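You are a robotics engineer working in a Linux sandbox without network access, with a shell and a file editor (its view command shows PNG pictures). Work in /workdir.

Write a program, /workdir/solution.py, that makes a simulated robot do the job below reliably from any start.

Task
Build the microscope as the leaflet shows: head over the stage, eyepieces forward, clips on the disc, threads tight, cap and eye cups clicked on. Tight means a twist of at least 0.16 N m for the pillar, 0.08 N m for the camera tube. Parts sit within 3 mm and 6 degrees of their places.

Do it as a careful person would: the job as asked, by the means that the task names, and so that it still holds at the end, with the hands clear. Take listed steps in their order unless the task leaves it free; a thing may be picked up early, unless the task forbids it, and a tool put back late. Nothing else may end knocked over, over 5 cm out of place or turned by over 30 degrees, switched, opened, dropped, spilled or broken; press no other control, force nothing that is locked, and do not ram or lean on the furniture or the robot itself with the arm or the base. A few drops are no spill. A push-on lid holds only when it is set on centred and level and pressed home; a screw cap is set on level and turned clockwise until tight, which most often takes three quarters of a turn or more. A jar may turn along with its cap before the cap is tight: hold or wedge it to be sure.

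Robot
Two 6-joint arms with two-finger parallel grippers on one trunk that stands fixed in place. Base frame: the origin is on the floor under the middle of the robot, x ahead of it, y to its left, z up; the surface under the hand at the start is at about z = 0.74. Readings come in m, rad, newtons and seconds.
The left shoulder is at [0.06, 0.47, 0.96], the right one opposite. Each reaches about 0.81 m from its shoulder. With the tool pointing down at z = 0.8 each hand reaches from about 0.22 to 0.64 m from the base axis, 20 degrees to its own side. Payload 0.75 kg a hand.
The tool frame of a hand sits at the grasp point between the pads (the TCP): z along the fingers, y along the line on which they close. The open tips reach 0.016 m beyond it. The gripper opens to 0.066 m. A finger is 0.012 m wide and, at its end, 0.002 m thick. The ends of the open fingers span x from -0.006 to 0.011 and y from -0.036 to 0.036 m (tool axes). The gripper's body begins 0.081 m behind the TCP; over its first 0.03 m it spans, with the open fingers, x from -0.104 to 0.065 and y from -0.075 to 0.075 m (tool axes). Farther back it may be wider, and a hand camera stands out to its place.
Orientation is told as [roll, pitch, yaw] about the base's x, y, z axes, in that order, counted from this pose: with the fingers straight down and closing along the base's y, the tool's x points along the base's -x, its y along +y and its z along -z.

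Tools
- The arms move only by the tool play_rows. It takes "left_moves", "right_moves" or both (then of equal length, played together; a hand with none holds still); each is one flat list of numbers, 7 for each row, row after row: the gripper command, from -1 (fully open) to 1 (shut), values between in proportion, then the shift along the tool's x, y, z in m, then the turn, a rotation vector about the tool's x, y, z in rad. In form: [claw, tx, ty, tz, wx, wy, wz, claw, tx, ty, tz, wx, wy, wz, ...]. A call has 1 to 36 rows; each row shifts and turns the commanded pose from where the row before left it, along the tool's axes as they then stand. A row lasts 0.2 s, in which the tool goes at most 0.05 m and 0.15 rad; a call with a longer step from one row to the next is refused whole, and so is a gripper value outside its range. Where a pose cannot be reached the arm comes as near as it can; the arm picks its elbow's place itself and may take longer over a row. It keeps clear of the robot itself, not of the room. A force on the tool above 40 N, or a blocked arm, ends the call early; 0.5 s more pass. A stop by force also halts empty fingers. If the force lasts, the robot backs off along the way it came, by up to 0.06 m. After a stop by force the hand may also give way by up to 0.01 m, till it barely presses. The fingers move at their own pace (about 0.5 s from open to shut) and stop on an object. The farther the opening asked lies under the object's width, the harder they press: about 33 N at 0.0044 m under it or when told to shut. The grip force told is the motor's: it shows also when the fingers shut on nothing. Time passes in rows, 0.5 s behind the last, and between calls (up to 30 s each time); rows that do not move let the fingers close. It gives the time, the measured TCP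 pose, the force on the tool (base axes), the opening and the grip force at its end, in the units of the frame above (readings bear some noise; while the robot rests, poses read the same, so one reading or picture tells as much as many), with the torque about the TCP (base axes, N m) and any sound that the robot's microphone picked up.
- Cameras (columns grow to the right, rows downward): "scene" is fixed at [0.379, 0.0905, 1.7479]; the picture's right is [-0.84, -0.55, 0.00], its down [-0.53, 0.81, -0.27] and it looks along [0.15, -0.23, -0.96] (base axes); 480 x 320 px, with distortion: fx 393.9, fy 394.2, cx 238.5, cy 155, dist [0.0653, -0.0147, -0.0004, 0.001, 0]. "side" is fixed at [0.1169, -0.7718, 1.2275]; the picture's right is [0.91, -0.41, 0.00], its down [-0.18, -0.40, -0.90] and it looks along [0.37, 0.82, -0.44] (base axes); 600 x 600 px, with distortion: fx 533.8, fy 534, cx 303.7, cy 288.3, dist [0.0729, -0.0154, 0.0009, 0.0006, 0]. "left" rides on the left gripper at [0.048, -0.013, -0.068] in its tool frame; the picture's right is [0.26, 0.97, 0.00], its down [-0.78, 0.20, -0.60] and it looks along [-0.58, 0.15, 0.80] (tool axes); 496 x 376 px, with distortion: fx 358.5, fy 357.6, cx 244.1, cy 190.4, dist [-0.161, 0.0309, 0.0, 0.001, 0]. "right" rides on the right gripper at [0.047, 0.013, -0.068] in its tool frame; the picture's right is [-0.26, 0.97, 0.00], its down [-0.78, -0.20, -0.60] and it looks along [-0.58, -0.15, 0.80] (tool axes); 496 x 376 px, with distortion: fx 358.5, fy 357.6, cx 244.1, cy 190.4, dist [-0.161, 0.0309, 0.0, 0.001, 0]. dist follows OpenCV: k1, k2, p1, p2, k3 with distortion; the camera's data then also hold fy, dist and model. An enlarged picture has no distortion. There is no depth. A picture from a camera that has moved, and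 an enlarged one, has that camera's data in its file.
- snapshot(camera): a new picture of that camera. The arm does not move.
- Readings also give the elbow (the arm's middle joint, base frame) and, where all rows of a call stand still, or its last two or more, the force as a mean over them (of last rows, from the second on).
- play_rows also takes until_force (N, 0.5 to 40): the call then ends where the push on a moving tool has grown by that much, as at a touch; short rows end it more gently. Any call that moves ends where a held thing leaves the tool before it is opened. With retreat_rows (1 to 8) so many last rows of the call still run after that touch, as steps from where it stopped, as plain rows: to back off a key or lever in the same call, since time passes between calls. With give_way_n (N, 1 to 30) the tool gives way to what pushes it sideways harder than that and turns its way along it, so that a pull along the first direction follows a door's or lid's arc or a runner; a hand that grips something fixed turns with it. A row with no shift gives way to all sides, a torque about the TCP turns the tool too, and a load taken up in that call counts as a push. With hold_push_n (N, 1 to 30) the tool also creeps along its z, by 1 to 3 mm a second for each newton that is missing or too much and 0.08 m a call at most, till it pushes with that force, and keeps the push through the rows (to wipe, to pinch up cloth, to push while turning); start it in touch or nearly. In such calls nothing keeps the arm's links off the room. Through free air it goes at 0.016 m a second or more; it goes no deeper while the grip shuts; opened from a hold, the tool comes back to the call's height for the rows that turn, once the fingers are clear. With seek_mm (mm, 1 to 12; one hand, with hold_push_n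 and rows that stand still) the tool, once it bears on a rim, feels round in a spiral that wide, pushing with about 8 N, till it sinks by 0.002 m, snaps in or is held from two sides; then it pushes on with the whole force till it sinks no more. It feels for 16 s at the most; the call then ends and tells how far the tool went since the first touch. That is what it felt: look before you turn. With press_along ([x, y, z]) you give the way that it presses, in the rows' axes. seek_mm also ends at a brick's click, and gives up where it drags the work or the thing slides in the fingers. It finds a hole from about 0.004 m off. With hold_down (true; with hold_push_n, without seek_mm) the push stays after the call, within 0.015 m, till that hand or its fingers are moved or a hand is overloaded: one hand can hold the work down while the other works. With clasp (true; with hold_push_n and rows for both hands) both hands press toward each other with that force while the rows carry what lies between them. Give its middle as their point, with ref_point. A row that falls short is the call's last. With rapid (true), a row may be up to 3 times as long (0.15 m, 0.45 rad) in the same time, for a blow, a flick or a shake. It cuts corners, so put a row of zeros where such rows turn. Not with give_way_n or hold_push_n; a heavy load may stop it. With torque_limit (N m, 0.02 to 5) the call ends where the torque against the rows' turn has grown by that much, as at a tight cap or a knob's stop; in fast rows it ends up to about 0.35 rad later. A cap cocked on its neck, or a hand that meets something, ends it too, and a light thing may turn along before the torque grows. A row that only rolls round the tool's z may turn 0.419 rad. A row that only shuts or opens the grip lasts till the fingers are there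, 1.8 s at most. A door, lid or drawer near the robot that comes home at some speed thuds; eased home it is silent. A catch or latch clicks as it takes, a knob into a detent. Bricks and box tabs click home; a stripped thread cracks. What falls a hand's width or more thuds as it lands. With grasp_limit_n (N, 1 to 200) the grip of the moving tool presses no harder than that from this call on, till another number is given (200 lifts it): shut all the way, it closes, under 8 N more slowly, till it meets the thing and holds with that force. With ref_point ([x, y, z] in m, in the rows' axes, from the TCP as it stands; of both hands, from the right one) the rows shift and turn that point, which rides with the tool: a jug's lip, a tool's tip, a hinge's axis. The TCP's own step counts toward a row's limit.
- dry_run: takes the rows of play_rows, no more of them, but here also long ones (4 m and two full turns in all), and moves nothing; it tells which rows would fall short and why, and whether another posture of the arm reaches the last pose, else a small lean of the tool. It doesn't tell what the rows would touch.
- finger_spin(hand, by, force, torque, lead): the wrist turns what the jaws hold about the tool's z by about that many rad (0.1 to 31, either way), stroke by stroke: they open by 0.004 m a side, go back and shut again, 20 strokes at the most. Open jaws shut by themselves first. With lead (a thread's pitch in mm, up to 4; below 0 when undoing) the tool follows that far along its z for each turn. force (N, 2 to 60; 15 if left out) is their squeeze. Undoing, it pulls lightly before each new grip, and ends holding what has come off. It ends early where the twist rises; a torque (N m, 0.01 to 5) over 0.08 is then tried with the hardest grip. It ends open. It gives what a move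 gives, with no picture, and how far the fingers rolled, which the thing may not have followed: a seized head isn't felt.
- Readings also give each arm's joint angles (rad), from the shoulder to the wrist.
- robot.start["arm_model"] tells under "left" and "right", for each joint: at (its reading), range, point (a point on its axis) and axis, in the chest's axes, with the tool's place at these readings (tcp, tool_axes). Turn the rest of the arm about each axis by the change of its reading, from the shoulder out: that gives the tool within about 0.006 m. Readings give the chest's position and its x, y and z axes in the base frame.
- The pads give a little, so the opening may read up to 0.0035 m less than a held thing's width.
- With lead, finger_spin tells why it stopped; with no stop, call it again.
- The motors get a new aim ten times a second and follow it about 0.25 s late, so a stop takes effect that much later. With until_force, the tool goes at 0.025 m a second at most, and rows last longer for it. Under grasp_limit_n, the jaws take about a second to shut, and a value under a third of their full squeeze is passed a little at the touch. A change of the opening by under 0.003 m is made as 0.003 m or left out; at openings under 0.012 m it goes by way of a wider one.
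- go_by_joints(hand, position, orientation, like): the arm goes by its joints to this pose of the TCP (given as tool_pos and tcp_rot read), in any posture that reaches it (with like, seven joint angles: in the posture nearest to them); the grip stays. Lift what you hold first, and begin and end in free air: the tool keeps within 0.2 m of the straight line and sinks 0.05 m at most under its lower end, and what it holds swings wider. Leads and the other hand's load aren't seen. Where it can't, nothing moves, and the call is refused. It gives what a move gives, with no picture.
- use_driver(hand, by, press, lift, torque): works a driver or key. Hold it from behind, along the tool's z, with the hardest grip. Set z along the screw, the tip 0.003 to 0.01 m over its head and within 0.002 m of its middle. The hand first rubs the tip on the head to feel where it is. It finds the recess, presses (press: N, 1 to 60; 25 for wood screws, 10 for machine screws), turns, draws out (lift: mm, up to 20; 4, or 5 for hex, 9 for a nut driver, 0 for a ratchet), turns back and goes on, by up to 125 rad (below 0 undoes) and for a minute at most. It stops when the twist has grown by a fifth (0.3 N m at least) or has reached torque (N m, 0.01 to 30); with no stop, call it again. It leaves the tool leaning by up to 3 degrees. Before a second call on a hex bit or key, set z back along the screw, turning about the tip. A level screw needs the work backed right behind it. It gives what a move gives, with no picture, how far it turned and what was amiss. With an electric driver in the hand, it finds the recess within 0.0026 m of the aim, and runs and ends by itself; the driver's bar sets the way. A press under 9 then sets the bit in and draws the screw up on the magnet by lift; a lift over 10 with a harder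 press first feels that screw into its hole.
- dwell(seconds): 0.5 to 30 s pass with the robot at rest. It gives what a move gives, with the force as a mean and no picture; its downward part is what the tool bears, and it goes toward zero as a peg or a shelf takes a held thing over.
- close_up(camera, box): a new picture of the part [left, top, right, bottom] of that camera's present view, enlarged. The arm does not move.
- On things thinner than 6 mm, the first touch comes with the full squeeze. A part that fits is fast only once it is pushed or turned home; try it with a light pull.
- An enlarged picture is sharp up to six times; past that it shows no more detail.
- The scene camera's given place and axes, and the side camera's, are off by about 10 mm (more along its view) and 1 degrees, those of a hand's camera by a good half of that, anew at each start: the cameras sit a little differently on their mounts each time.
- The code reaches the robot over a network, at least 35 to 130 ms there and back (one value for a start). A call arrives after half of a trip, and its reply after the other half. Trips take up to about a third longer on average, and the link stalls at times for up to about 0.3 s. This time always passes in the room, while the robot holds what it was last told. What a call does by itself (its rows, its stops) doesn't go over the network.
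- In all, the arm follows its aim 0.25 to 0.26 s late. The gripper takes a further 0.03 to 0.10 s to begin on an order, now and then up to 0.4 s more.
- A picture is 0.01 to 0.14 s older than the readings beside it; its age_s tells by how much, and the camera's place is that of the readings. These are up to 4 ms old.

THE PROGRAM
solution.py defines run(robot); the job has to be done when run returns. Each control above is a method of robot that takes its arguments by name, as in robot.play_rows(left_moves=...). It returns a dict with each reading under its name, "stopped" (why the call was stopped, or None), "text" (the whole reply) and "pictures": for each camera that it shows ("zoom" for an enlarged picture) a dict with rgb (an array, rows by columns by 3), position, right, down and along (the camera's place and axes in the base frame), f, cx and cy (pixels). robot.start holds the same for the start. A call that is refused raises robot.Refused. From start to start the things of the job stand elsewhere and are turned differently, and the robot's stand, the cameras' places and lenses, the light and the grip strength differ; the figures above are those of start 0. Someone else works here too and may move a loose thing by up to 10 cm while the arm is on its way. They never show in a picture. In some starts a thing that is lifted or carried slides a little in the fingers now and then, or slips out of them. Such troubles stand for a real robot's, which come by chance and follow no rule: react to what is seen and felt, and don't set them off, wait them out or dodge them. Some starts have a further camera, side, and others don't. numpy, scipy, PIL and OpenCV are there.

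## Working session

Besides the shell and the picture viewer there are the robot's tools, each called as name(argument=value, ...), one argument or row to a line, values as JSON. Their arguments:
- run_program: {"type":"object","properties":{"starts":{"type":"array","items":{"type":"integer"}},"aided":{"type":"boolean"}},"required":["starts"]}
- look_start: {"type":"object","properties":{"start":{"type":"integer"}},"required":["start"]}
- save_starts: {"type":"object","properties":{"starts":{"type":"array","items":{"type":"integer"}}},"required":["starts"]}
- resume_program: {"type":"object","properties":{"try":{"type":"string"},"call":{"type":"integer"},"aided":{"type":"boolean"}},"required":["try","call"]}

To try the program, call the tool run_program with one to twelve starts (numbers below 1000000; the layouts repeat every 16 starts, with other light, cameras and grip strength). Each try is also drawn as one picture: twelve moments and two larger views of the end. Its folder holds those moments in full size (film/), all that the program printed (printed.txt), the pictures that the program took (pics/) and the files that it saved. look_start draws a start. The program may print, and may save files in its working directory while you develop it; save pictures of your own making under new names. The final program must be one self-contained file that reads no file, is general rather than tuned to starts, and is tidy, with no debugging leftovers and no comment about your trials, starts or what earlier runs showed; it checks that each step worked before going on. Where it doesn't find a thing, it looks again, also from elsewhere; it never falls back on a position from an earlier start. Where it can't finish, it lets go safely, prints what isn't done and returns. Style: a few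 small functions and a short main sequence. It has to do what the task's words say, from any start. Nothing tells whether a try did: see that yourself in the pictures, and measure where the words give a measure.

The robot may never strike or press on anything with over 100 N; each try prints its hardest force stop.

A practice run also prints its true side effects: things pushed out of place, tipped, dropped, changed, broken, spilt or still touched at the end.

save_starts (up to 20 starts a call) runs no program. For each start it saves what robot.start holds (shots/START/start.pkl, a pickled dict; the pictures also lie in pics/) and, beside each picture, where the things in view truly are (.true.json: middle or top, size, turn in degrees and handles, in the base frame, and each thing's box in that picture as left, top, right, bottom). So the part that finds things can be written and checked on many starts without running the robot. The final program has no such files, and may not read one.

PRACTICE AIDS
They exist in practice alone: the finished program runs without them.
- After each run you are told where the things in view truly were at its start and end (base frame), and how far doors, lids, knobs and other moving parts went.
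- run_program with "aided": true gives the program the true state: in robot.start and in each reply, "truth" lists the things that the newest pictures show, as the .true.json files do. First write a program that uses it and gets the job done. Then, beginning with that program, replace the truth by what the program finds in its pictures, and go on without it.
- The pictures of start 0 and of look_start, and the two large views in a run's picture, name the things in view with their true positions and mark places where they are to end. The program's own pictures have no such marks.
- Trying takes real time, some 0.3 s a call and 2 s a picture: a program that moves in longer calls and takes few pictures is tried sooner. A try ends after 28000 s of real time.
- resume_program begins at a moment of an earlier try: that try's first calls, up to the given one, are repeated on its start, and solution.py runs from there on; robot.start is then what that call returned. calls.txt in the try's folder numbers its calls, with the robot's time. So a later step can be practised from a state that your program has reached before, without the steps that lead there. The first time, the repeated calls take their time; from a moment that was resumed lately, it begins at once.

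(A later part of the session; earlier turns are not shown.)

```bash
cd /workdir && ls && wc -l src/*.py && cat dev/mk.sh && cat dev/m15.py | head -150 && ls runs | tail -5
```

```text
__pycache__
dev
pics
runs
shots
solution.py
src
src_bak_051
start0
t1.py
  108 src/a_kin.py
  131 src/b_shapes.py
  154 src/c_vision.py
  257 src/d_arm.py
  210 src/e_room.py
   74 src/f_calib.py
  203 src/g_survey.py
  348 src/h_handle.py
  264 src/i_build.py
  123 src/j_main.py
 1872 total
#!/bin/bash
# mk.sh main.py [checkpoint.pkl]
cd /workdir; cat src/*.py dev/hook.py dev/util.py > solution.py
if [ -n "$2" ]; then python - "$2" >> solution.py <<'P'
import sys,base64,zlib,pickle
b=open(sys.argv[1],'rb').read(); print('BLOB=%r'%base64.b64encode(zlib.compress(b))); print('call',pickle.loads(b)['calls'],file=sys.stderr)
P
else echo 'BLOB=None' >> solution.py; fi
cat dev/$1 >> solution.py; python -m py_compile solution.py
import builtins
def print(*a): log("PRINT",*a); builtins.print(*a)
def log(*a):
    if DEV.log is None: DEV.log=open('log.txt','w')
    builtins.print('[%d %.0fs]'%(DEV.calls,DEV.clock),*a,file=DEV.log,flush=True)
_overview=overview
def overview(room):
    v=_overview(room); cv2.imwrite('o%04d.jpg'%DEV.calls,v.rgb[:,:,::-1],[1,95]); v.id=-1; v.owner=id(v); v.fits={}
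    pickle.dump(dict(T=v.T,f=v.f,c=v.centre,err=room.scene_error,truth=DEV.truth,things=[(t.kind,t.T,t.match,t.parent and room.things.index(t.parent)) for t in room.things]),open('o%04d.pkl'%DEV.calls,'wb')); return v
_find=find
def find(view,thing,*a):
    T=thing.T.copy(); m=thing.match; r=_find(view,thing,*a)
    if T[0,3]>0: log('HUNT',thing.kind,'was %.2f'%m,r,mm(T[:3,3]),tw(twist(T,thing.T)))
    return r
_offset=offset
def offset(room,arm,step):
    m=_offset(room,arm,step); log('OFFSET',step.kind,tw(m)); return m
_close=close_on
def close_on(arm,thing,grip):
    if grip.force==200 and DEV.step is not None and DEV.step.twists: log(' stroke',len(DEV.step.twists),'%.2f'%DEV.step.twists[-1])
    return _close(arm,thing,grip)
_stroke=stroke
def stroke(room,thing,arms):
    arm,g,run=r=_stroke(room,thing,arms); log(' turn',thing.kind,arm.name,np.degrees(run[::len(run)-1]).round(),np.degrees(np.arccos(-g[2,2])).round(),'^'*int(g[2,0]>0)); return r
WANT=dict(disc=[(-28,0,22)],clip=[(-28,56,23),(-28,-56,23)],pillar=[(72,0,27)],collar=[(72,0,112)],arm=[(72,0,126)],cap=[(72,0,198)],head=[(-28,0,98)],tube=[(-12.7,0,189)],camera=[(-12.7,0,215)],
   eyepiece=[(-73,30,212),(-73,-30,212)],cup=[(-84,30,231),(-84,-30,231)])
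def verdict(room,kinds):
    tr=truth(room) if DEV.truth else []; B=next((true_pose(t)[1] for t in tr if NAME[t['name']]=='base'),None); s=''
    for t in tr if B is not None else []:
        k,T=true_pose(t)
        if k in kinds and k in WANT:
            if k in('eyepiece','cup'): T[:3,3]=t['centre']
            U=inv(B)@T; e=min((1000*U[:3,3]-w for w in WANT[k]),key=np.linalg.norm); y=np.degrees(turn_of(U[:3,:3])[2])
            s+=' %s(%.0f %.0f %.0f'%(k[:3],*e)+(' y%.0f'%(y if k!='clip' else abs(y)-90) if k not in ROUND else '')+(' t%d'%t['tilt'] if t['tilt']>2 else '')+')'
    return s.replace('-0 ','0 ').replace('-0)','0)')
_persist=persist
def persist(room,name,action,subject):
    log('==== STEP',name); DEV.step=subject if isinstance(subject,Step) else None; DEV.room=room
    _persist(room,name,action,subject)
    if DEV.step: log('TRUE',verdict(room,[subject.kind]+['head']*room.one('head').fitted),'twists',np.round(subject.twists[-4:],2))
    else: log('errors',np.degrees(subject.errors[:9]),mm(subject.errors[9:12]),tw(subject.errors[12:]),'dz',mm(room.scene_error))
    checkpoint(room,name.replace(' ','_'))
def upright_goal(room,thing):
    T0=thing.T; thing.T=frame(T0[:3,3]); S=list(itertools.islice(spots(room,thing),400)); thing.T=T0
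    S=sorted(S,key=lambda T:np.linalg.norm(T[:2,3]-[.36,-.02])-3*min(.03,min(t.mesh.tree.query(put(put(thing.mesh.middle,T),inv(t.T)))[0] for t in room.but(thing))-thing.mesh.radius))
    return stand(room,thing,S[0],False)
def restand(room,thing):
    find_all(room,thing); thing.tries+=1
    for _ in range(4):
        if thing.lost: find_all(room,thing)
        goal=upright_goal(room,thing); way,st=plan(room,thing,goal); room.park(room.other(way.arm))
        pick(room,way.arm,thing,way.grasp); set_down(room,way.arm,st.rate(way)[1])
        if st is goal: thing.lost=False; log('STOOD',thing.kind,mm(put(thing.mesh.middle,thing.T)),true_of(room,thing)); return
    raise Trouble('too many hops')
def drop(room,thing):
    find_all(room,thing); thing.tries+=1; rng=np.random.default_rng(int(DEV.calls*7+DEV.clock))
    st=stand(room,thing,thing.T,True); way=best_way(ways_to_take(room,thing,GRIPS[thing.kind]),st,st)[1]; thing.T=st.rate(way)[1]; arm=way.arm
    room.park(room.other(arm)); pick(room,arm,thing,way.grasp)
    for _ in range(200):
        T=arm.pose()@arm.hold; c=put(thing.mesh.middle,T); a=rng.uniform(0,6.3); tip=rng.uniform(.1,1.1 if thing.kind not in('disc','collar','arm','head') else .35)
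        d=np.r_[np.clip([.42,-.03]-c[:2],-.06,.06)*rng.uniform(0,1),rng.uniform(0.01,.06)]
        U=frame(c+d,rot(tip*np.array([np.cos(a),np.sin(a),0])))@frame(-c)@arm.pose(); q=arm.joints(U)
        if strain(q)<4 and abs(q-arm.q).max()<1.5 and room.clearance(arm,q,load=put(thing.mesh.coarse,arm.hold))>.012: break
    room.travel(arm,q,.01); arm.open(); log('DROP',thing.kind,'tip %.0f'%np.degrees(tip),arm.loss()); room.robot.dwell(seconds=2)
def main(robot):
    global CAMS
    CAMS=[c for c in CAMS if c in robot.start['pictures']]; DEV.step=None; room=DEV.room=Room(robot)
    for arm in room.arms: arm.jump(room.home(arm))
    survey(room)
    for arm in room.arms: _persist(room,'cal',set_up,arm)
    kinds=KINDS[:]; np.random.default_rng(int(DEV.clock*100)).shuffle(kinds)
    for kind in kinds:
        thing=room.one(kind); log('==== STEP',kind)
        try:
            _persist(room,'drop '+kind,drop,thing); log('FELL',true_of(room,thing)); checkpoint(room,kind); _persist(room,'restand '+kind,restand,thing)
        except Trouble as e: print('GAVE UP',e); thing.lost=False
    wind_up(room)
KINDS=['cap','cup','tube','collar','eyepiece','camera','clip','pillar','disc']
051_start39
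051_start40
051_start41
051_start42
051_start43
```

run_program(
  starts=[44,45,46,47],
  aided=true,
)

```text
start 44: the program ran to its end; ended at 2246 s after 881 calls; force stops 0; side effects: scope eye on the floor; picture: runs/052_start44/film.png
truly, at the start (base frame, m): microscope base middle [0.496, -0.088, 0.759], turned -90.0 degrees; stage disc middle [0.356, 0.14, 0.744], turned -104.0 degrees; stage clip middle [0.324, 0.03, 0.759], turned 180.0 degrees; stage clip middle [0.324, -0.016, 0.759], turned 180.0 degrees; stop collar middle [0.261, -0.051, 0.747], turned -98.0 degrees; focus arm middle [0.53, -0.23, 0.766], turned -95.0 degrees; microscope head middle [0.462, 0.073, 0.8], turned -97.0 degrees; eyepiece middle [0.34, -0.074, 0.765], turned -90.0 degrees; eyepiece middle [0.34, -0.134, 0.765], turned -90.0 degrees; microscope camera middle [0.681, -0.211, 0.767], turned -113.0 degrees; pillar middle [0.64, 0.067, 0.837], turned -120.0 degrees; pillar cap middle [0.245, -0.138, 0.748], turned -62.0 degrees; eye cup middle [0.232, -0.2, 0.748], turned -104.0 degrees; eye cup middle [0.343, -0.25, 0.748], turned -67.0 degrees; camera tube middle [0.414, -0.266, 0.762], turned -96.0 degrees; eyepiece rest middle [0.34, -0.054, 0.748], turned -90.0 degrees
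truly, at the end (base frame, m): microscope base middle [0.496, -0.088, 0.759], turned -90.0 degrees; stage disc middle [0.256, 0.068, 0.744], turned 67.0 degrees; stage clip middle [0.333, 0.028, 0.759], turned -179.0 degrees; stage clip middle [0.366, -0.051, 0.756], turned -174.0 degrees; stop collar middle [0.408, 0.028, 0.747], turned 27.0 degrees; focus arm middle [0.53, -0.23, 0.766], turned -96.0 degrees; microscope head middle [0.462, 0.073, 0.8], turned -97.0 degrees; eyepiece middle [0.412, -0.57, 0.016], turned -95.0 degrees; eyepiece middle [0.347, -0.136, 0.765], turned -91.0 degrees; microscope camera middle [0.641, -0.211, 0.76], turned 145.0 degrees; pillar middle [0.581, 0.015, 0.754], turned -134.0 degrees; pillar cap middle [0.293, -0.007, 0.753], turned -136.0 degrees; eye cup middle [0.232, -0.2, 0.748], turned -104.0 degrees; eye cup middle [0.42, -0.186, 0.748], turned -27.0 degrees; camera tube middle [0.362, -0.216, 0.755], turned -111.0 degrees; screw pot middle [0.506, 0.697, 0.752], turned -90.0 degrees
 the cap to its place
restand cap: no hand can bring the cap to its place
restand cap: no hand can bring the cap to its place
restand cap: no hand can bring the cap to its place
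restand cap: no hand can bring the cap to its place
GAVE UP gave up at the restand cap
restand tube: no hand can bring the tube to its place
restand tube: no hand can bring the tube to its place
restand tube: no hand can bring the tube to its place
restand tube: no hand can bring the tube to its place
restand tube: no hand can bring the tube to its place
restand tube: no hand can bring the tube to its place
GAVE UP gave up at the restand tube
restand pillar: no hand can bring the pillar to its place
restand pillar: no hand can bring the pillar to its place
restand pillar: no hand can bring the pillar to its place
restand pillar: no hand can bring the pillar to its place
restand pillar: no hand can bring the pillar to its place
restand pillar: no hand can bring the pillar to its place
GAVE UP gave up at the restand pillar
restand camera: no hand can bring the camera to its place
restand camera: no hand can bring the camera to its place
restand camera: no hand can bring the camera to its place
restand camera: no hand can bring the camera to its place
restand camera: no hand can bring the camera to its place
restand camera: no hand can bring the camera to its place
GAVE UP gave up at the restand camera
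restand clip: the clip does not hang right in the hand
restand clip: no hand can bring the clip to its place
restand clip: no hand can bring the clip to its place
restand clip: no hand can bring the clip to its place
restand clip: no hand can bring the clip to its place
restand clip: no hand can bring the clip to its place
GAVE UP gave up at the restand clip
restand cup: no hand can bring the cup to its place
restand cup: no hand can bring the cup to its place
restand cup: no hand can bring the cup to its place
restand cup: no hand can bring the cup to its place
restand cup: no hand can bring the cup to its place
restand cup: no hand can bring the cup to its place
GAVE UP gave up at the restand cup
restand eyepiece: the eyepiece was not found
restand eyepiece: no hand can bring the eyepiece to its place
restand eyepiece: no hand can bring the eyepiece to its place
restand eyepiece: no hand can bring the eyepiece to its place
restand eyepiece: no hand can bring the eyepiece to its place
restand eyepiece: no hand can bring the eyepiece to its place
GAVE UP gave up at the restand eyepiece

start 45: the program ran to its end; ended at 1956 s after 806 calls; force stops 0; side effects: none; picture: runs/052_start45/film.png
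truly, at the start (base frame, m): microscope base middle [0.514, -0.059, 0.759], turned -91.0 degrees; stage disc middle [0.239, 0.054, 0.744], turned -94.0 degrees; stage clip middle [0.333, 0.083, 0.759], turned 175.0 degrees; stage clip middle [0.329, 0.037, 0.759], turned 175.0 degrees; stop collar middle [0.261, -0.069, 0.747], turned -98.0 degrees; focus arm middle [0.522, -0.216, 0.766], turned -75.0 degrees; microscope head middle [0.501, 0.11, 0.8], turned -92.0 degrees; eyepiece middle [0.339, -0.022, 0.765], turned -95.0 degrees; eyepiece middle [0.334, -0.082, 0.765], turned -95.0 degrees; microscope camera middle [0.664, -0.142, 0.767], turned -91.0 degrees; pillar middle [0.631, 0.097, 0.837], turned -104.0 degrees; pillar cap middle [0.248, -0.126, 0.748], turned -68.0 degrees; eye cup middle [0.255, -0.213, 0.748], turned -103.0 degrees; eye cup middle [0.378, -0.261, 0.748], turned -85.0 degrees; camera tube middle [0.351, -0.167, 0.762], turned -75.0 degrees; eyepiece rest middle [0.341, -0.002, 0.748], turned -95.0 degrees
truly, at the end (base frame, m): microscope base middle [0.514, -0.059, 0.759], turned -91.0 degrees; stage disc middle [0.41, 0.141, 0.744], turned 90.0 degrees; stage clip middle [0.335, 0.083, 0.759], turned 174.0 degrees; stage clip middle [0.301, 0.157, 0.748], turned 51.0 degrees; stop collar middle [0.447, 0.073, 0.747], turned 85.0 degrees; focus arm middle [0.521, -0.218, 0.766], turned -75.0 degrees; microscope head middle [0.501, 0.11, 0.8], turned -92.0 degrees; eyepiece middle [0.419, 0.051, 0.755], turned 44.0 degrees; eyepiece middle [0.335, -0.082, 0.765], turned -96.0 degrees; microscope camera middle [0.571, -0.163, 0.765], turned -8.0 degrees; pillar middle [0.688, 0.04, 0.754], turned 99.0 degrees; pillar cap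 middle [0.206, -0.2, 0.748], turned -64.0 degrees; eye cup middle [0.258, -0.114, 0.758], turned 159.0 degrees; eye cup middle [0.378, -0.261, 0.748], turned -85.0 degrees; camera tube middle [0.281, -0.003, 0.762], turned -50.0 degrees; screw pot middle [0.506, 0.697, 0.752], turned -90.0 degrees
restand eyepiece: no hand can bring the eyepiece to its place
restand eyepiece: no hand can bring the eyepiece to its place
restand eyepiece: no hand can bring the eyepiece to its place
restand eyepiece: no hand can bring the eyepiece to its place
restand eyepiece: no hand can bring the eyepiece to its place
restand eyepiece: no hand can bring the eyepiece to its place
GAVE UP gave up at the restand eyepiece
restand cap: the cap was not found
restand cap: no hand can bring the cap to its place
restand cap: no hand can bring the cap to its place
restand cap: no hand can bring the cap to its place
restand cap: no hand can bring the cap to its place
restand cap: no hand can bring the cap to its place
GAVE UP gave up at the restand cap
restand cup: no hand can bring the cup to its place
restand cup: no hand can bring the cup to its place
restand cup: no hand can bring the cup to its place
restand cup: no hand can bring the cup to its place
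restand cup: no hand can bring the cup to its place
restand cup: no hand can bring the cup to its place
GAVE UP gave up at the restand cup
restand pillar: no hand can bring the pillar to its place
restand pillar: no hand can bring the pillar to its place
restand pillar: no hand can bring the pillar to its place
restand pillar: no hand can bring the pillar to its place
restand pillar: no hand can bring the pillar to its place
restand pillar: no hand can bring the pillar to its place
GAVE UP gave up at the restand pillar
restand camera: no hand can bring the camera to its place
restand camera: no hand can bring the camera to its place
restand camera: no hand can bring the camera to its place
restand camera: no hand can bring the camera to its place
restand camera: no hand can bring the camera to its place
restand camera: no hand can bring the camera to its place
GAVE UP gave up at the restand camera

start 46: the program ran to its end; ended at 1188 s after 655 calls; force stops 0; side effects: none; picture: runs/052_start46/film.png
truly, at the start (base frame, m): microscope base middle [0.51, -0.066, 0.759], turned -84.0 degrees; stage disc middle [0.273, 0.109, 0.744], turned -69.0 degrees; stage clip middle [0.333, 0.005, 0.759], turned 175.0 degrees; stage clip middle [0.329, -0.041, 0.759], turned 175.0 degrees; stop collar middle [0.262, -0.069, 0.747], turned -90.0 degrees; focus arm middle [0.562, -0.221, 0.766], turned -103.0 degrees; microscope head middle [0.544, 0.089, 0.8], turned -95.0 degrees; eyepiece middle [0.34, -0.1, 0.765], turned -95.0 degrees; eyepiece middle [0.334, -0.16, 0.765], turned -95.0 degrees; microscope camera middle [0.701, -0.241, 0.767], turned -90.0 degrees; pillar middle [0.662, 0.099, 0.837], turned -60.0 degrees; pillar cap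 middle [0.258, -0.125, 0.748], turned -92.0 degrees; eye cup middle [0.253, -0.246, 0.748], turned -92.0 degrees; eye cup middle [0.364, -0.24, 0.748], turned -127.0 degrees; camera tube middle [0.432, -0.226, 0.762], turned -73.0 degrees; eyepiece rest middle [0.341, -0.08, 0.748], turned -95.0 degrees
truly, at the end (base frame, m): microscope base middle [0.51, -0.066, 0.759], turned -84.0 degrees; stage disc middle [0.403, 0.066, 0.744], turned -62.0 degrees; stage clip middle [0.332, 0.003, 0.759], turned 175.0 degrees; stage clip middle [0.396, -0.049, 0.757], turned -18.0 degrees; stop collar middle [0.296, 0.071, 0.747], turned -115.0 degrees; focus arm middle [0.562, -0.221, 0.766], turned -103.0 degrees; microscope head middle [0.544, 0.089, 0.8], turned -95.0 degrees; eyepiece middle [0.343, -0.084, 0.777], turned -91.0 degrees; eyepiece middle [0.333, -0.161, 0.765], turned -95.0 degrees; microscope camera middle [0.701, -0.241, 0.767], turned -90.0 degrees; pillar middle [0.357, 0.176, 0.829], turned 142.0 degrees; pillar cap middle [0.258, -0.125, 0.748], turned -92.0 degrees; eye cup middle [0.253, -0.246, 0.748], turned -92.0 degrees; eye cup middle [0.37, -0.197, 0.75], turned -50.0 degrees; camera tube middle [0.285, -0.036, 0.762], turned 57.0 degrees; logic board middle [0.53, 0.22, 0.753], turned -90.0 degrees
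restand clip: no hand can bring the clip to its place
restand clip: no hand can bring the clip to its place
restand clip: no hand can bring the clip to its place
restand clip: no hand can bring the clip to its place
restand clip: no hand can bring the clip to its place
restand clip: no hand can bring the clip to its place
GAVE UP gave up at the restand clip
restand cup: no hand can bring the cup to its place
restand cup: no hand can bring the cup to its place
restand cup: no hand can bring the cup to its place
restand cup: no hand can bring the cup to its place
restand cup: no hand can bring the cup to its place
restand cup: no hand can bring the cup to its place
GAVE UP gave up at the restand cup
drop eyepiece: the eyepiece slipped out of the fingers
drop eyepiece: the eyepiece was not found
drop eyepiece: the eyepiece was not found
CRASH AttributeError("'NoneType' object has no attribute 'arm'")

start 47: the program ran to its end; ended at 2107 s after 1022 calls; force stops 0; side effects: rug battery was pushed out of place; picture: runs/052_start47/film.png
truly, at the start (base frame, m): microscope base middle [0.527, -0.084, 0.759], turned -89.0 degrees; stage disc middle [0.24, 0.029, 0.744], turned -88.0 degrees; stage clip middle [0.327, 0.074, 0.759], turned -173.0 degrees; stage clip middle [0.332, 0.029, 0.759], turned -173.0 degrees; stop collar middle [0.26, -0.07, 0.747], turned -97.0 degrees; focus arm middle [0.511, -0.242, 0.766], turned -93.0 degrees; microscope head middle [0.584, 0.099, 0.8], turned -115.0 degrees; eyepiece middle [0.355, -0.027, 0.765], turned -83.0 degrees; eyepiece middle [0.362, -0.087, 0.765], turned -83.0 degrees; microscope camera middle [0.676, -0.135, 0.767], turned -83.0 degrees; pillar middle [0.712, 0.061, 0.837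], turned -85.0 degrees; pillar cap middle [0.26, -0.132, 0.748], turned -81.0 degrees; eye cup middle [0.24, -0.237, 0.748], turned -107.0 degrees; eye cup middle [0.352, -0.259, 0.748], turned -89.0 degrees; camera tube middle [0.335, -0.177, 0.762], turned -120.0 degrees; eyepiece rest middle [0.352, -0.007, 0.748], turned -83.0 degrees
truly, at the end (base frame, m): 
restand pillar: no hand can bring the pillar to its place
restand pillar: no hand can bring the pillar to its place
restand pillar: no hand can bring the pillar to its place
restand pillar: no hand can bring the pillar to its place
restand pillar: no hand can bring the pillar to its place
restand pillar: no hand can bring the pillar to its place
GAVE UP gave up at the restand pillar
restand clip: no hand can bring the clip to its place
restand clip: the clip is not where it was
restand camera: no hand can bring the camera to its place
restand camera: no hand can bring the camera to its place
restand camera: no hand can bring the camera to its place
restand camera: no hand can bring the camera to its place
restand camera: no hand can bring the camera to its place
restand camera: no hand can bring the camera to its place
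GAVE UP gave up at the restand camera
drop eyepiece: the eyepiece slipped out of the fingers
restand eyepiece: no hand can bring the eyepiece to its place
restand eyepiece: no hand can bring the eyepiece to its place
restand eyepiece: no hand can bring the eyepiece to its place
restand eyepiece: no hand can bring the eyepiece to its place
restand eyepiece: no hand can bring the eyepiece to its place
restand eyepiece: no hand can bring the eyepiece to its place
GAVE UP gave up at the restand eyepiece
restand cap: no hand can bring the cap to its place
restand cup: no hand can bring the cup to its place
restand cup: no hand can bring the cup to its place
restand cup: no hand can bring the cup to its place
restand cup: no hand can bring the cup to its place
restand cup: no hand can bring the cup to its place
restand cup: no hand can bring the cup to its place
GAVE UP gave up at the restand cup
```

```bash
cd /workdir && cat src/a_kin.py src/b_shapes.py src/c_vision.py
```

```text
"""Builds the microscope: finds the parts, calibrates both arms on the base, then fits part after part by sight and feel."""
import contextlib
import copy
import itertools
from functools import cached_property

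import cv2
import numpy as np
from scipy.optimize import least_squares
from scipy.spatial import cKDTree
from scipy.spatial.distance import cdist
from scipy.spatial.transform import Rotation

# ---------------------------------------------------------------- poses and arm geometry

UP = np.array([0.0, 0.0, 1.0])
DOWN_AXES = np.diag([-1.0, 1.0, -1.0])
UPPER, FORE, HAND, KINK = 0.30594, 0.3, 0.1998, 0.1965
LOW = np.array([-3.0, -1.55, 0.12, -3.0, 0.12, -3.0])
HIGH = np.array([3.0, 1.38, 2.85, 3.0, 2.15, 3.0])


def frame(p=(0, 0, 0), R=np.eye(3)):
    T = np.zeros((4, 4))
    T[:3, :3], T[:3, 3], T[3, 3] = R, p, 1
    return T


def cross(a, b):
    return a[..., [1, 2, 0]] * b[..., [2, 0, 1]] - a[..., [2, 0, 1]] * b[..., [1, 2, 0]]


def rot(v):
    return cv2.Rodrigues(np.array(v, float))[0]


def turn_of(R):
    return Rotation.from_matrix(R).as_rotvec()


def inv(T):
    return frame(-T[:3, :3].T @ T[:3, 3], T[:3, :3].T)


def put(points, T):
    return points @ T[:3, :3].T + T[:3, 3]


def twist(A, B):
    """The shift and turn from pose A to pose B in the axes that both are given in."""
    return np.r_[B[:3, 3] - A[:3, 3], turn_of(B[:3, :3] @ A[:3, :3].T)]


def moved(T, d):
    return T @ frame(d[:3], rot(d[3:]))


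def shifted(T, d):
    return frame(d) @ T


def yawed(p, yaw=0.0):
    return frame(p, rot([0, 0, yaw]))


def tool(p, heading, tilt, roll=0.0):
    """A tool pose with the fingers tilted from straight down toward the heading."""
    return frame(p, rot([0, 0, heading]) @ rot([0, -tilt, 0]) @ DOWN_AXES @ rot([0, 0, roll]))


def forward(shoulder, q):
    """Tool pose, joint axes and joint places for heading, lift, elbow and the three wrist angles."""
    R, p, axes, places = np.eye(3), shoulder, [], []
    for k, length, c, s in zip((2, 1, 1, 2, 1, 2), (0, UPPER, FORE, 0, 0, HAND), np.cos(q).tolist(), np.sin(q).tolist()):
        axes.append(R[:, k])
        places.append(p)
        R = R.dot(((c, -s, 0), (s, c, 0), (0, 0, 1)) if k == 2 else ((c, 0, s), (0, 1, 0), (-s, 0, c)))
        p = p + R[:, 2] * length
    return frame(p, R), np.array(axes), np.array(places)


def jacobian(shoulder, q):
    T, axes, places = forward(shoulder, q)
    return np.vstack([cross(axes, T[:3, 3] - places).T, axes.T])


def weight(shoulder, q):
    """The moment of the arm's own weight about each joint."""
    T, axes, at = forward(shoulder, q)
    middles = np.array([at[1] + at[2], at[2] + at[4], at[4] + T[:3, 3]]) / 2
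    carried = np.array([[0.8], [0.8], [1.0]]) * (np.arange(6) <= [[1], [3], [5]])
    return (carried * cross(axes, middles[:, None] - at)[..., 2]).sum(0) * -9.8


def inverse(shoulder, T, near=None):
    """Joint angles for a tool pose, with the wrist bent one way and wound as in the given posture; None out of reach."""
    w = T[:3, 3] - HAND * T[:3, 2] - shoulder
    c = (w @ w - UPPER ** 2 - FORE ** 2) / (2 * UPPER * FORE)
    if abs(c) >= 1:
        return None
    bend = np.arccos(c)
    heading = np.arctan2(w[1], w[0])
    lift = np.arctan2(np.hypot(w[0], w[1]), w[2]) - np.arctan2(FORE * np.sin(bend), UPPER + FORE * c)
    R = (rot([0, 0, heading]) @ rot([0, lift + bend, 0])).T @ T[:3, :3]
    wrist = np.array([np.arctan2(R[1, 2], R[0, 2]), np.arccos(np.clip(R[2, 2], -1, 1)), np.arctan2(R[2, 1], -R[2, 0])])
    if near is not None:
        wrist = near[3:] + (wrist - near[3:] + np.pi) % (2 * np.pi) - np.pi
    return np.r_[heading, lift, bend, wrist]


# ---------------------------------------------------------------- shapes (sizes in mm)

BLACK, GREY, RED, STEEL, WHITE = 0.05, 0.15, 0.35, 0.6, 0.9


class Mesh:
    """Quads and their edges, joined from solids that are given as stacks of rings."""

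    def __init__(self, *solids):
        self.solids, (v, f, e, side, tone) = solids, ([] for _ in range(5))
        for rings, shade in solids:
            K, N, _ = rings.shape
            k, n = np.meshgrid(np.arange(K), np.arange(N), indexing="ij")
            first = sum(map(len, v))
            ids = lambda *steps: first + np.stack([(k + a) % K * N + (n + b) % N for a, b in steps], -1).reshape(K * N, -1)
            v.append(rings.reshape(-1, 3) / 1000)
            f.append(ids((0, 0), (0, 1), (1, 1), (1, 0)))
            e += [ids((0, 0), (0, 1)), ids((0, 0), (1, 0))]
            side += [ids((0, 0), (-1, 0)), ids((0, 0), (0, -1))]
            tone.append(np.repeat(np.broadcast_to(shade, K), N))
        self.v, self.f, e, side, self.tone = map(np.concatenate, (v, f, e, side, tone))
        quad = self.v[self.f]
        n = np.cross(quad[:, 2] - quad[:, 0], quad[:, 3] - quad[:, 1])
        self.n = n / (np.linalg.norm(n, axis=1, keepdims=True) + 1e-18)
        real = np.linalg.norm(self.v[e[:, 0]] - self.v[e[:, 1]], axis=1) > 1e-5
        self.e, self.side = e[real], side[real]
        a, b = self.side.T
        self.crease = ((self.n[a] * self.n[b]).sum(1) < 0.85) | (self.tone[a] != self.tone[b])
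        self.middle = (self.v.min(0) + self.v.max(0)) / 2
        self.radius = np.linalg.norm(self.v - self.middle, axis=1).max()

    def placed(self, T):
        return [(put(rings / 1000, T) * 1000, tone) for rings, tone in self.solids]

    def cloud(self, spacing):
        """Points spread over the surface."""
        points = []
        for a, b, c, d in self.v[self.f]:
            u, w = (np.linspace(0, 1, 2 + int(np.linalg.norm(side, axis=1).max() / spacing))
                    for side in ([b - a, c - d], [d - a, c - b]))
            near, far = a + np.outer(u, b - a), d + np.outer(u, c - d)
            points.append((near + w[:, None, None] * (far - near)).reshape(-1, 3))
        points = np.concatenate(points)
        return points[np.unique(np.rint(points / spacing), axis=0, return_index=True)[1]]

    @cached_property
    def tree(self):
        return cKDTree(self.cloud(0.003))

    @cached_property
    def coarse(self):
        return self.cloud(0.012)


def at(x=0, y=0, z=0, turn=(0, 0, 0)):
    return frame((x, y, z), rot(np.radians(turn)))


def lathe(profile, tone, place=np.eye(4), n=48):
    r, z = np.array(profile, float).T
    a = np.arange(n) * 2 * np.pi / n
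    return put(np.stack([np.outer(r, np.cos(a)), np.outer(r, np.sin(a)), np.outer(z, np.ones(n))], -1), place), tone


def rod(r, z0, z1, bevel=0):
    return [(0, z0), (r, z0), *([(r, z1 - bevel)] if bevel else []), (r - bevel, z1), (0, z1)]


def ring(bore, r, z0, z1, funnel=0, bevel=0):
    return [(bore, z0), *rod(r, z0, z1, bevel)[1:-1], (bore + funnel, z1), *([(bore, z1 - funnel)] if funnel else [])]


def loft(sections, tone, place=np.eye(4)):
    ends = [[np.mean(s, 0)] * len(s) for s in (sections[0], sections[-1])]
    return put(np.array([ends[0], *sections, ends[1]], float), place), tone


def plate(x0, x1, y, z, corner):
    a = np.radians(np.arange(4)[:, None] * 90 + np.linspace(0, 90, 6)).ravel()
    hubs = [[x1 - corner, y - corner], [x0 + corner, y - corner], [x0 + corner, corner - y], [x1 - corner, corner - y]]
    return np.c_[np.repeat(hubs, 6, 0) + corner * np.c_[np.cos(a), np.sin(a)], np.full(24, z)]


def slab(x0, x1, y, z0, z1, corner, tone, below=0, above=0):
    """A box with round corners, and with its lower and upper edges rounded by these radii."""
    arc = lambda r: [(r - r * np.cos(a), r - r * np.sin(a)) for a in np.radians([0, 30, 60, 90])[:4 if r else 1]]
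    levels = [(d, z0 + h) for d, h in arc(below)[::-1]] + [(d, z1 - h) for d, h in arc(above)]
    return loft([plate(x0 + d, x1 - d, y - d, z, corner - d) for d, z in levels], tone)


def fingers(gap):
    """Both fingers in the tool frame, for an opening in m."""
    g = gap * 500
    section = lambda x0, x1, i, o0, o1, z, s: [(x1, s * (g + i), z), (x1, s * (g + o1), z), (x0, s * (g + o0), z), (x0, s * (g + i), z)][::s]
    return Mesh(*[loft([section(-23, 15, 5.3, 18.5, 23.5, -34, s), section(-5, 5, 0, 1.6, 1.6, 16, s)], BLACK) for s in (1, -1)])


def ocular(side):
    """The mouth of one of the head's two slanted tubes."""
    return at(-43.7, 30 * side, 111.9, (0, -30, 0))


SHAPES = {
    "base": Mesh(slab(-105, 105, 75, 0, 22, 16, WHITE, 3.3, 3.3), lathe(ring(28.5, 32.6, 22, 22.4), BLACK, at(-28)),
                 *[lathe(ring(3.3, 7.4, 22, 30.3, 0.6), STEEL, at(-28, y), 24) for y in (56, -56)],
                 lathe(rod(18.7, 22, 24.8), WHITE, at(72), 32), lathe(rod(4.8, 24.8, 38.7, 1), STEEL, at(72), 24)),
    "disc": Mesh(lathe(rod(28, 0.5, 8.3), WHITE)),
    "clip": Mesh(lathe(rod(2.5, 0, 8), STEEL, n=16), lathe(rod(6.5, 9, 21.7, 1), STEEL, n=24), slab(-4, 38, 4.5, 8, 9, 0.2, STEEL)),
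    "pillar": Mesh(lathe([(0, 0), *((14, z) for z in np.linspace(0, 84.7, 4)), *((11, z) for z in np.linspace(84.7, 168, 6)),
                          (9.1, 171), (5.8, 171), (5.8, 177.3), (5.2, 178), (0, 178)], STEEL)),
    "collar": Mesh(lathe(ring(11.5, 19, 0, 14, 1.2), BLACK)),
    "arm": Mesh(slab(-20.1, 20.1, 20.1, 0, 52, 5.5, WHITE), lathe(rod(12.1, 52, 52.1), GREY, n=32),
                slab(-54, -20, 17.1, 0, 46, 2.7, WHITE, 0, 2.5), slab(-71, -53, 14, 0, 17.5, 1, WHITE),
                lathe(ring(25.5, 32, 0, 17.8, 2), WHITE, at(-100.2)),
                *[lathe(rod(15.7, 22, 36, 1.5), BLACK, at(-36.1, 0, 26, (90 * s, 0, 0)), 24) for s in (1, -1)]),
    "cap": Mesh(lathe(rod(13, 0, 16, 3), BLACK)),
    "head": Mesh(lathe([(0, 0), (23.3, 0), (24.8, 1.5), (24.8, 46), (0, 46)], BLACK), slab(-32.4, 33.3, 28.9, 46, 88, 12, WHITE, 2.7, 2.7),
                 lathe(rod(14.9, 88, 91.1), BLACK, at(15.3), 32), lathe(rod(10.6, 91.1, 99.1, 1), STEEL, at(15.3), 32),
                 *[lathe(ring(11.9, 15, -22, 0, 1.2, 0.5), BLACK, ocular(s), 32) for s in (1, -1)],
                 *[lathe([(0, -54), (17.7, -54), (18, -26.4), (15, -22), (0, -22)], [WHITE] * 3 + [GREY] * 2, ocular(s), 32) for s in (1, -1)]),
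    "tube": Mesh(lathe([(0, 0), (15.1, 0), (15.1, 42.7), (14.6, 44), (13.2, 44), (12, 42.7), (12, 22), (0, 22)], STEEL)),
    "camera": Mesh(lathe([(0, 0), (11.5, 0), (11.5, 18), (20, 18), (20, 48), (18, 50), (9, 50), (0, 50)], [BLACK] * 2 + [RED] * 4 + [BLACK] * 2)),
    "eyepiece": Mesh(lathe([(0, 0), (11.5, 0), (11.5, 19), (14.9, 19), (14.9, 35), (12, 35), (12, 42), (11, 43), (9, 43), (0, 43)],
                           [STEEL] * 2 + [BLACK] * 6 + [GREY] * 2)),
    "cup": Mesh(lathe([(12.4, 0), (16.2, 0), (16.2, 7.5), (18.2, 9.3), (18.2, 16.9), (15.9, 16.9), (13.5, 14.6), (13.5, 9.1), (12.4, 9.1)], BLACK)),
    "rest": Mesh(slab(-24, 24, 104, 0, 16, 3.5, GREY)),
    "cradle": Mesh(lathe(ring(12, 24, 0, 19.5), GREY)),
    "foot": Mesh(lathe(rod(34, 0, 7.5), GREY)),
}


# ---------------------------------------------------------------- fitting shapes to pictures

class View:
    """An undistorted picture and the pose of its camera."""

    def __init__(self, picture):
        axes = np.array([picture["right"], picture["down"], picture["along"]]).T
        self.T = frame(picture["position"], Rotation.from_matrix(axes).as_matrix())
        self.f, self.centre, self.rgb = picture["f"], np.array([picture["cx"], picture["cy"]]), picture["rgb"]
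        self.size = np.array(self.rgb.shape[1::-1])

    @cached_property
    def image(self):
        return cv2.GaussianBlur(np.sqrt(self.rgb.astype(np.float32) + 6) * 16, (0, 0), 0.7)

    @cached_property
    def slopes(self):
        grey = cv2.GaussianBlur(self.image, (0, 0), 1.0).mean(2)
        g = np.stack([cv2.Sobel(grey, -1, 1, 0), cv2.Sobel(grey, -1, 0, 1)], -1) / 8
        return g / (np.linalg.norm(g, axis=2, keepdims=True) + 2)

    def pixels(self, X):
        return self.centre + self.f * X[..., :2] / np.maximum(X[..., 2:], 1e-4)


def first_hit(X, scene):
    """Depth and tone of the nearest face on the rays through the camera-frame points X."""
    u = X[:, :2] / X[:, 2:]
    depth, tone = np.full(len(X), 9.0), np.full(len(X), -1.0)
    for mesh, T in scene:
        V, n = put(mesh.v, T), mesh.n @ T[:3, :3].T
        d = (n * V[mesh.f[:, 0]]).sum(1)
        facing = (d < 0) & (V[mesh.f, 2].min(1) > 0.004)
        if not facing.any():
            continue
        quad = (V[:, :2] / np.maximum(V[:, 2:], 1e-4))[mesh.f[facing]]
        low, high = quad.min(1), quad.max(1)
        near = np.flatnonzero(((u >= low.min(0)) & (u <= high.max(0))).all(1))
        x, y = u[near, :1], u[near, 1:]
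        i, j = np.nonzero((x >= low[:, 0]) & (x <= high[:, 0]) & (y >= low[:, 1]) & (y <= high[:, 1]))
        a = quad[j] - u[near[i], None]
        b = np.roll(a, -1, 1)
        inside = (a[..., 0] * b[..., 1] - a[..., 1] * b[..., 0] <= 1e-14).all(1)
        i, j = near[i[inside]], np.flatnonzero(facing)[j[inside]]
        z = d[j] / ((n[j, :2] * u[i]).sum(1) + n[j, 2])
        np.minimum.at(depth, i, z)
        tone[i[z <= depth[i]]] = mesh.tone[j[z <= depth[i]]]
    return depth, tone


def normals(view, P, D, T):
    uv = view.pixels(put(P, T))
    d = view.pixels(put(P + 1e-4 * D, T)) - uv
    return uv, d[:, ::-1] * [-1, 1] / (np.linalg.norm(d, axis=1, keepdims=True) + 1e-12)


def outline(view, mesh, T, others, count=400):
    """Visible edge points of a mesh: their places and directions in it, and the sign of the step in brightness."""
    V = put(mesh.v, T)
    a, b = (((mesh.n @ T[:3, :3].T) * V[mesh.f[:, 0]]).sum(1) < 0)[mesh.side].T
    uv = view.pixels(V[mesh.e])
    k = np.flatnonzero(((a != b) | (a & b & mesh.crease)) & (V[mesh.e, 2].min(1) > 0.01)
                       & ((uv.max(1) > 0) & (uv.min(1) < view.size)).all(1))
    if not len(k):
        return np.zeros((0, 3)), np.zeros((0, 3)), np.zeros(0)
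    run = np.cumsum(np.linalg.norm(uv[k, 1] - uv[k, 0], axis=1))
    s = np.arange(0.5, run[-1], np.clip(run[-1] / count / 2, 2.5, 8))
    i = np.searchsorted(run, s)
    start, end = mesh.v[mesh.e[k[i]]].transpose(1, 0, 2)
    P = end + (start - end) * ((run[i] - s) / np.diff(np.r_[0, run])[i])[:, None]
    D = (end - start) / np.linalg.norm(end - start, axis=1, keepdims=True)
    uv, n = normals(view, P, D, T)
    seen = ((uv > 3) & (uv < view.size - 4)).all(1)
    P, D, n, crease = P[seen], D[seen], n[seen], mesh.crease[k[i]][seen]
    X = put(P, T)
    step = 0.6 * np.c_[n, np.zeros(len(n))] * X[:, 2:] / view.f
    z, tone = (a.reshape(2, -1) for a in first_hit(np.r_[X - step, X + step], [(mesh, T), *others]))
    z = z - X[:, 2]
    keep = (z.max(0) > -0.0006) & (z.min(0) > -0.004) & (
        (tone[0] != tone[1]) | (abs(z[0] - z[1]) > 0.002) | crease & (abs(z).max(0) < 0.002))
    tone = np.where(tone < 0, 0.5, tone)
    sign = np.sign(tone[1] - tone[0]) * (abs(tone[1] - tone[0]) > 0.3) * (tone.min(0) < 0.2)
    return P[keep], D[keep], sign[keep]


def nearest_edges(view, uv, n, sign, reach):
    """The offset along each normal to the best picture edge nearby, and that edge's weight."""
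    s = np.arange(-np.ceil(reach) - 1, np.ceil(reach) + 1.01, 0.5)
    lines = [uv[:, None] + s[:, None] * n[:, None] + side * n[:, None, ::-1] * [-1, 1] for side in (-1.5, 0, 1.5)]
    values = sum(cv2.remap(view.image, m.astype(np.float32), None, cv2.INTER_LINEAR, borderMode=cv2.BORDER_REPLICATE) for m in lines) / 3
    s, g = s[1:-1], values[:, 2:] - values[:, :-2]
    e = np.linalg.norm(g, axis=2) / 1.73 * (g.sum(2) * sign[:, None] >= 0)
    mid = e[:, 1:-1]
    score = ((mid >= e[:, :-2]) & (mid > e[:, 2:])) * np.sqrt(mid) * np.exp(-0.5 * (s[1:-1] / (0.6 * reach)) ** 2)
    i, j = np.arange(len(e)), score.argmax(1) + 1
    a, b, c = e[i, j - 1], e[i, j], e[i, j + 1]
    offset = np.clip(s[j] + 0.25 * (a - c) / np.minimum(a - 2 * b + c, -1e-6), -reach - 1, reach + 1)
    return offset, (score.max(1) > 0) * b * b / (b * b + 16)


def fit(view, mesh, T, prior, spread, others=(), reaches=(8, 6, 4, 3, 2, 2, 1.5, 1.5)):
    """Refines a camera-frame pose on the picture's edges; also gives the share of the outline that is found."""
    stiffness = 1 / np.array(spread) ** 2
    for count, reach in enumerate(reaches):
        if count % 2 == 0:
            P, D, sign = outline(view, mesh, T, others)
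        if len(P) < 12:
            return T, 0.0
        uv, n = normals(view, P, D, T)
        offset, strength = nearest_edges(view, uv, n, sign, reach)
        X = put(P, T)
        g = (np.c_[n, -(n * X[:, :2]).sum(1) / X[:, 2]] * view.f / X[:, 2:]) @ T[:3, :3]
        A, d = np.c_[g, np.cross(P, g)], np.zeros(6)
        pull = stiffness * twist(np.eye(4), inv(T) @ prior)
        for _ in range(5):
            w = 0.3 * strength / (1 + ((offset - A @ d) / (0.3 * reach)) ** 2) ** 2
            d = np.linalg.solve(A.T @ (A * w[:, None]) + np.diag(stiffness), A.T @ (w * offset) + pull)
        T = moved(T, d)
    return T, float(np.mean(strength * np.exp(-(offset - A @ d) ** 2 / 2)))


def slide(view, mesh, T, span, others=(), give=None):
    """Slides the outline over the picture by up to span pixels; gives the best overlay's pose and score.

    The camera is taken to have turned; with give, the thing to have shifted, by so much more easily along each of its axes."""
    P, D, sign = outline(view, mesh, T, others, 150)
    if len(P) < 12:
        return T, 0.0
    uv, n = normals(view, P, D, T)
    slopes, total = np.pad(view.slopes, ((span, span), (span, span), (0, 0))), 0
    for (u, v), normal, s in zip(np.rint(uv).astype(int), n.astype(np.float32), sign):
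        c = slopes[v:v + 2 * span + 1, u:u + 2 * span + 1] @ normal
        c = np.maximum(c * float(s), 0) * 1.26 if s else abs(c)
        total = total + c * c * c
    step = np.array(np.unravel_index(total.argmax(), total.shape))[::-1] - span
    a = put(P, T).mean(0)
    b = np.r_[a[:2] / a[2] + step / view.f, 1]
    if give is None:
        return frame(R=rot(np.cross(a, b) / np.linalg.norm(a) / np.linalg.norm(b))) @ T, total.max() / len(uv)
    across = np.c_[np.eye(2), -b[:2]]
    return T @ frame(np.linalg.pinv(across @ (T[:3, :3] * give)) @ across @ -a * give), total.max() / len(uv)


def search(view, mesh, starts, spread, others, span):
    """The best of the fits that begin at these poses or up to span (m) beside them; the first pose is the likeliest."""
    found, give = [], np.array(spread[:3]) + 0.15 * max(spread[:3])
    for start in starts:
        pixels = int(np.clip(view.f * span / np.linalg.norm(put(mesh.middle, start)), 4, 60))
        for T in (start, slide(view, mesh, start, pixels, others, give)[0]):
            T, quality = fit(view, mesh, T, start, spread, others, (6, 5, 4, 3, 2, 2, 1.5, 1.5))
            found.append((quality - 0.04 * (start is not starts[0]) - 2 * np.linalg.norm((T - start)[:3, 3]), T, quality))
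    return max(found, key=lambda option: option[0])[1:]
```

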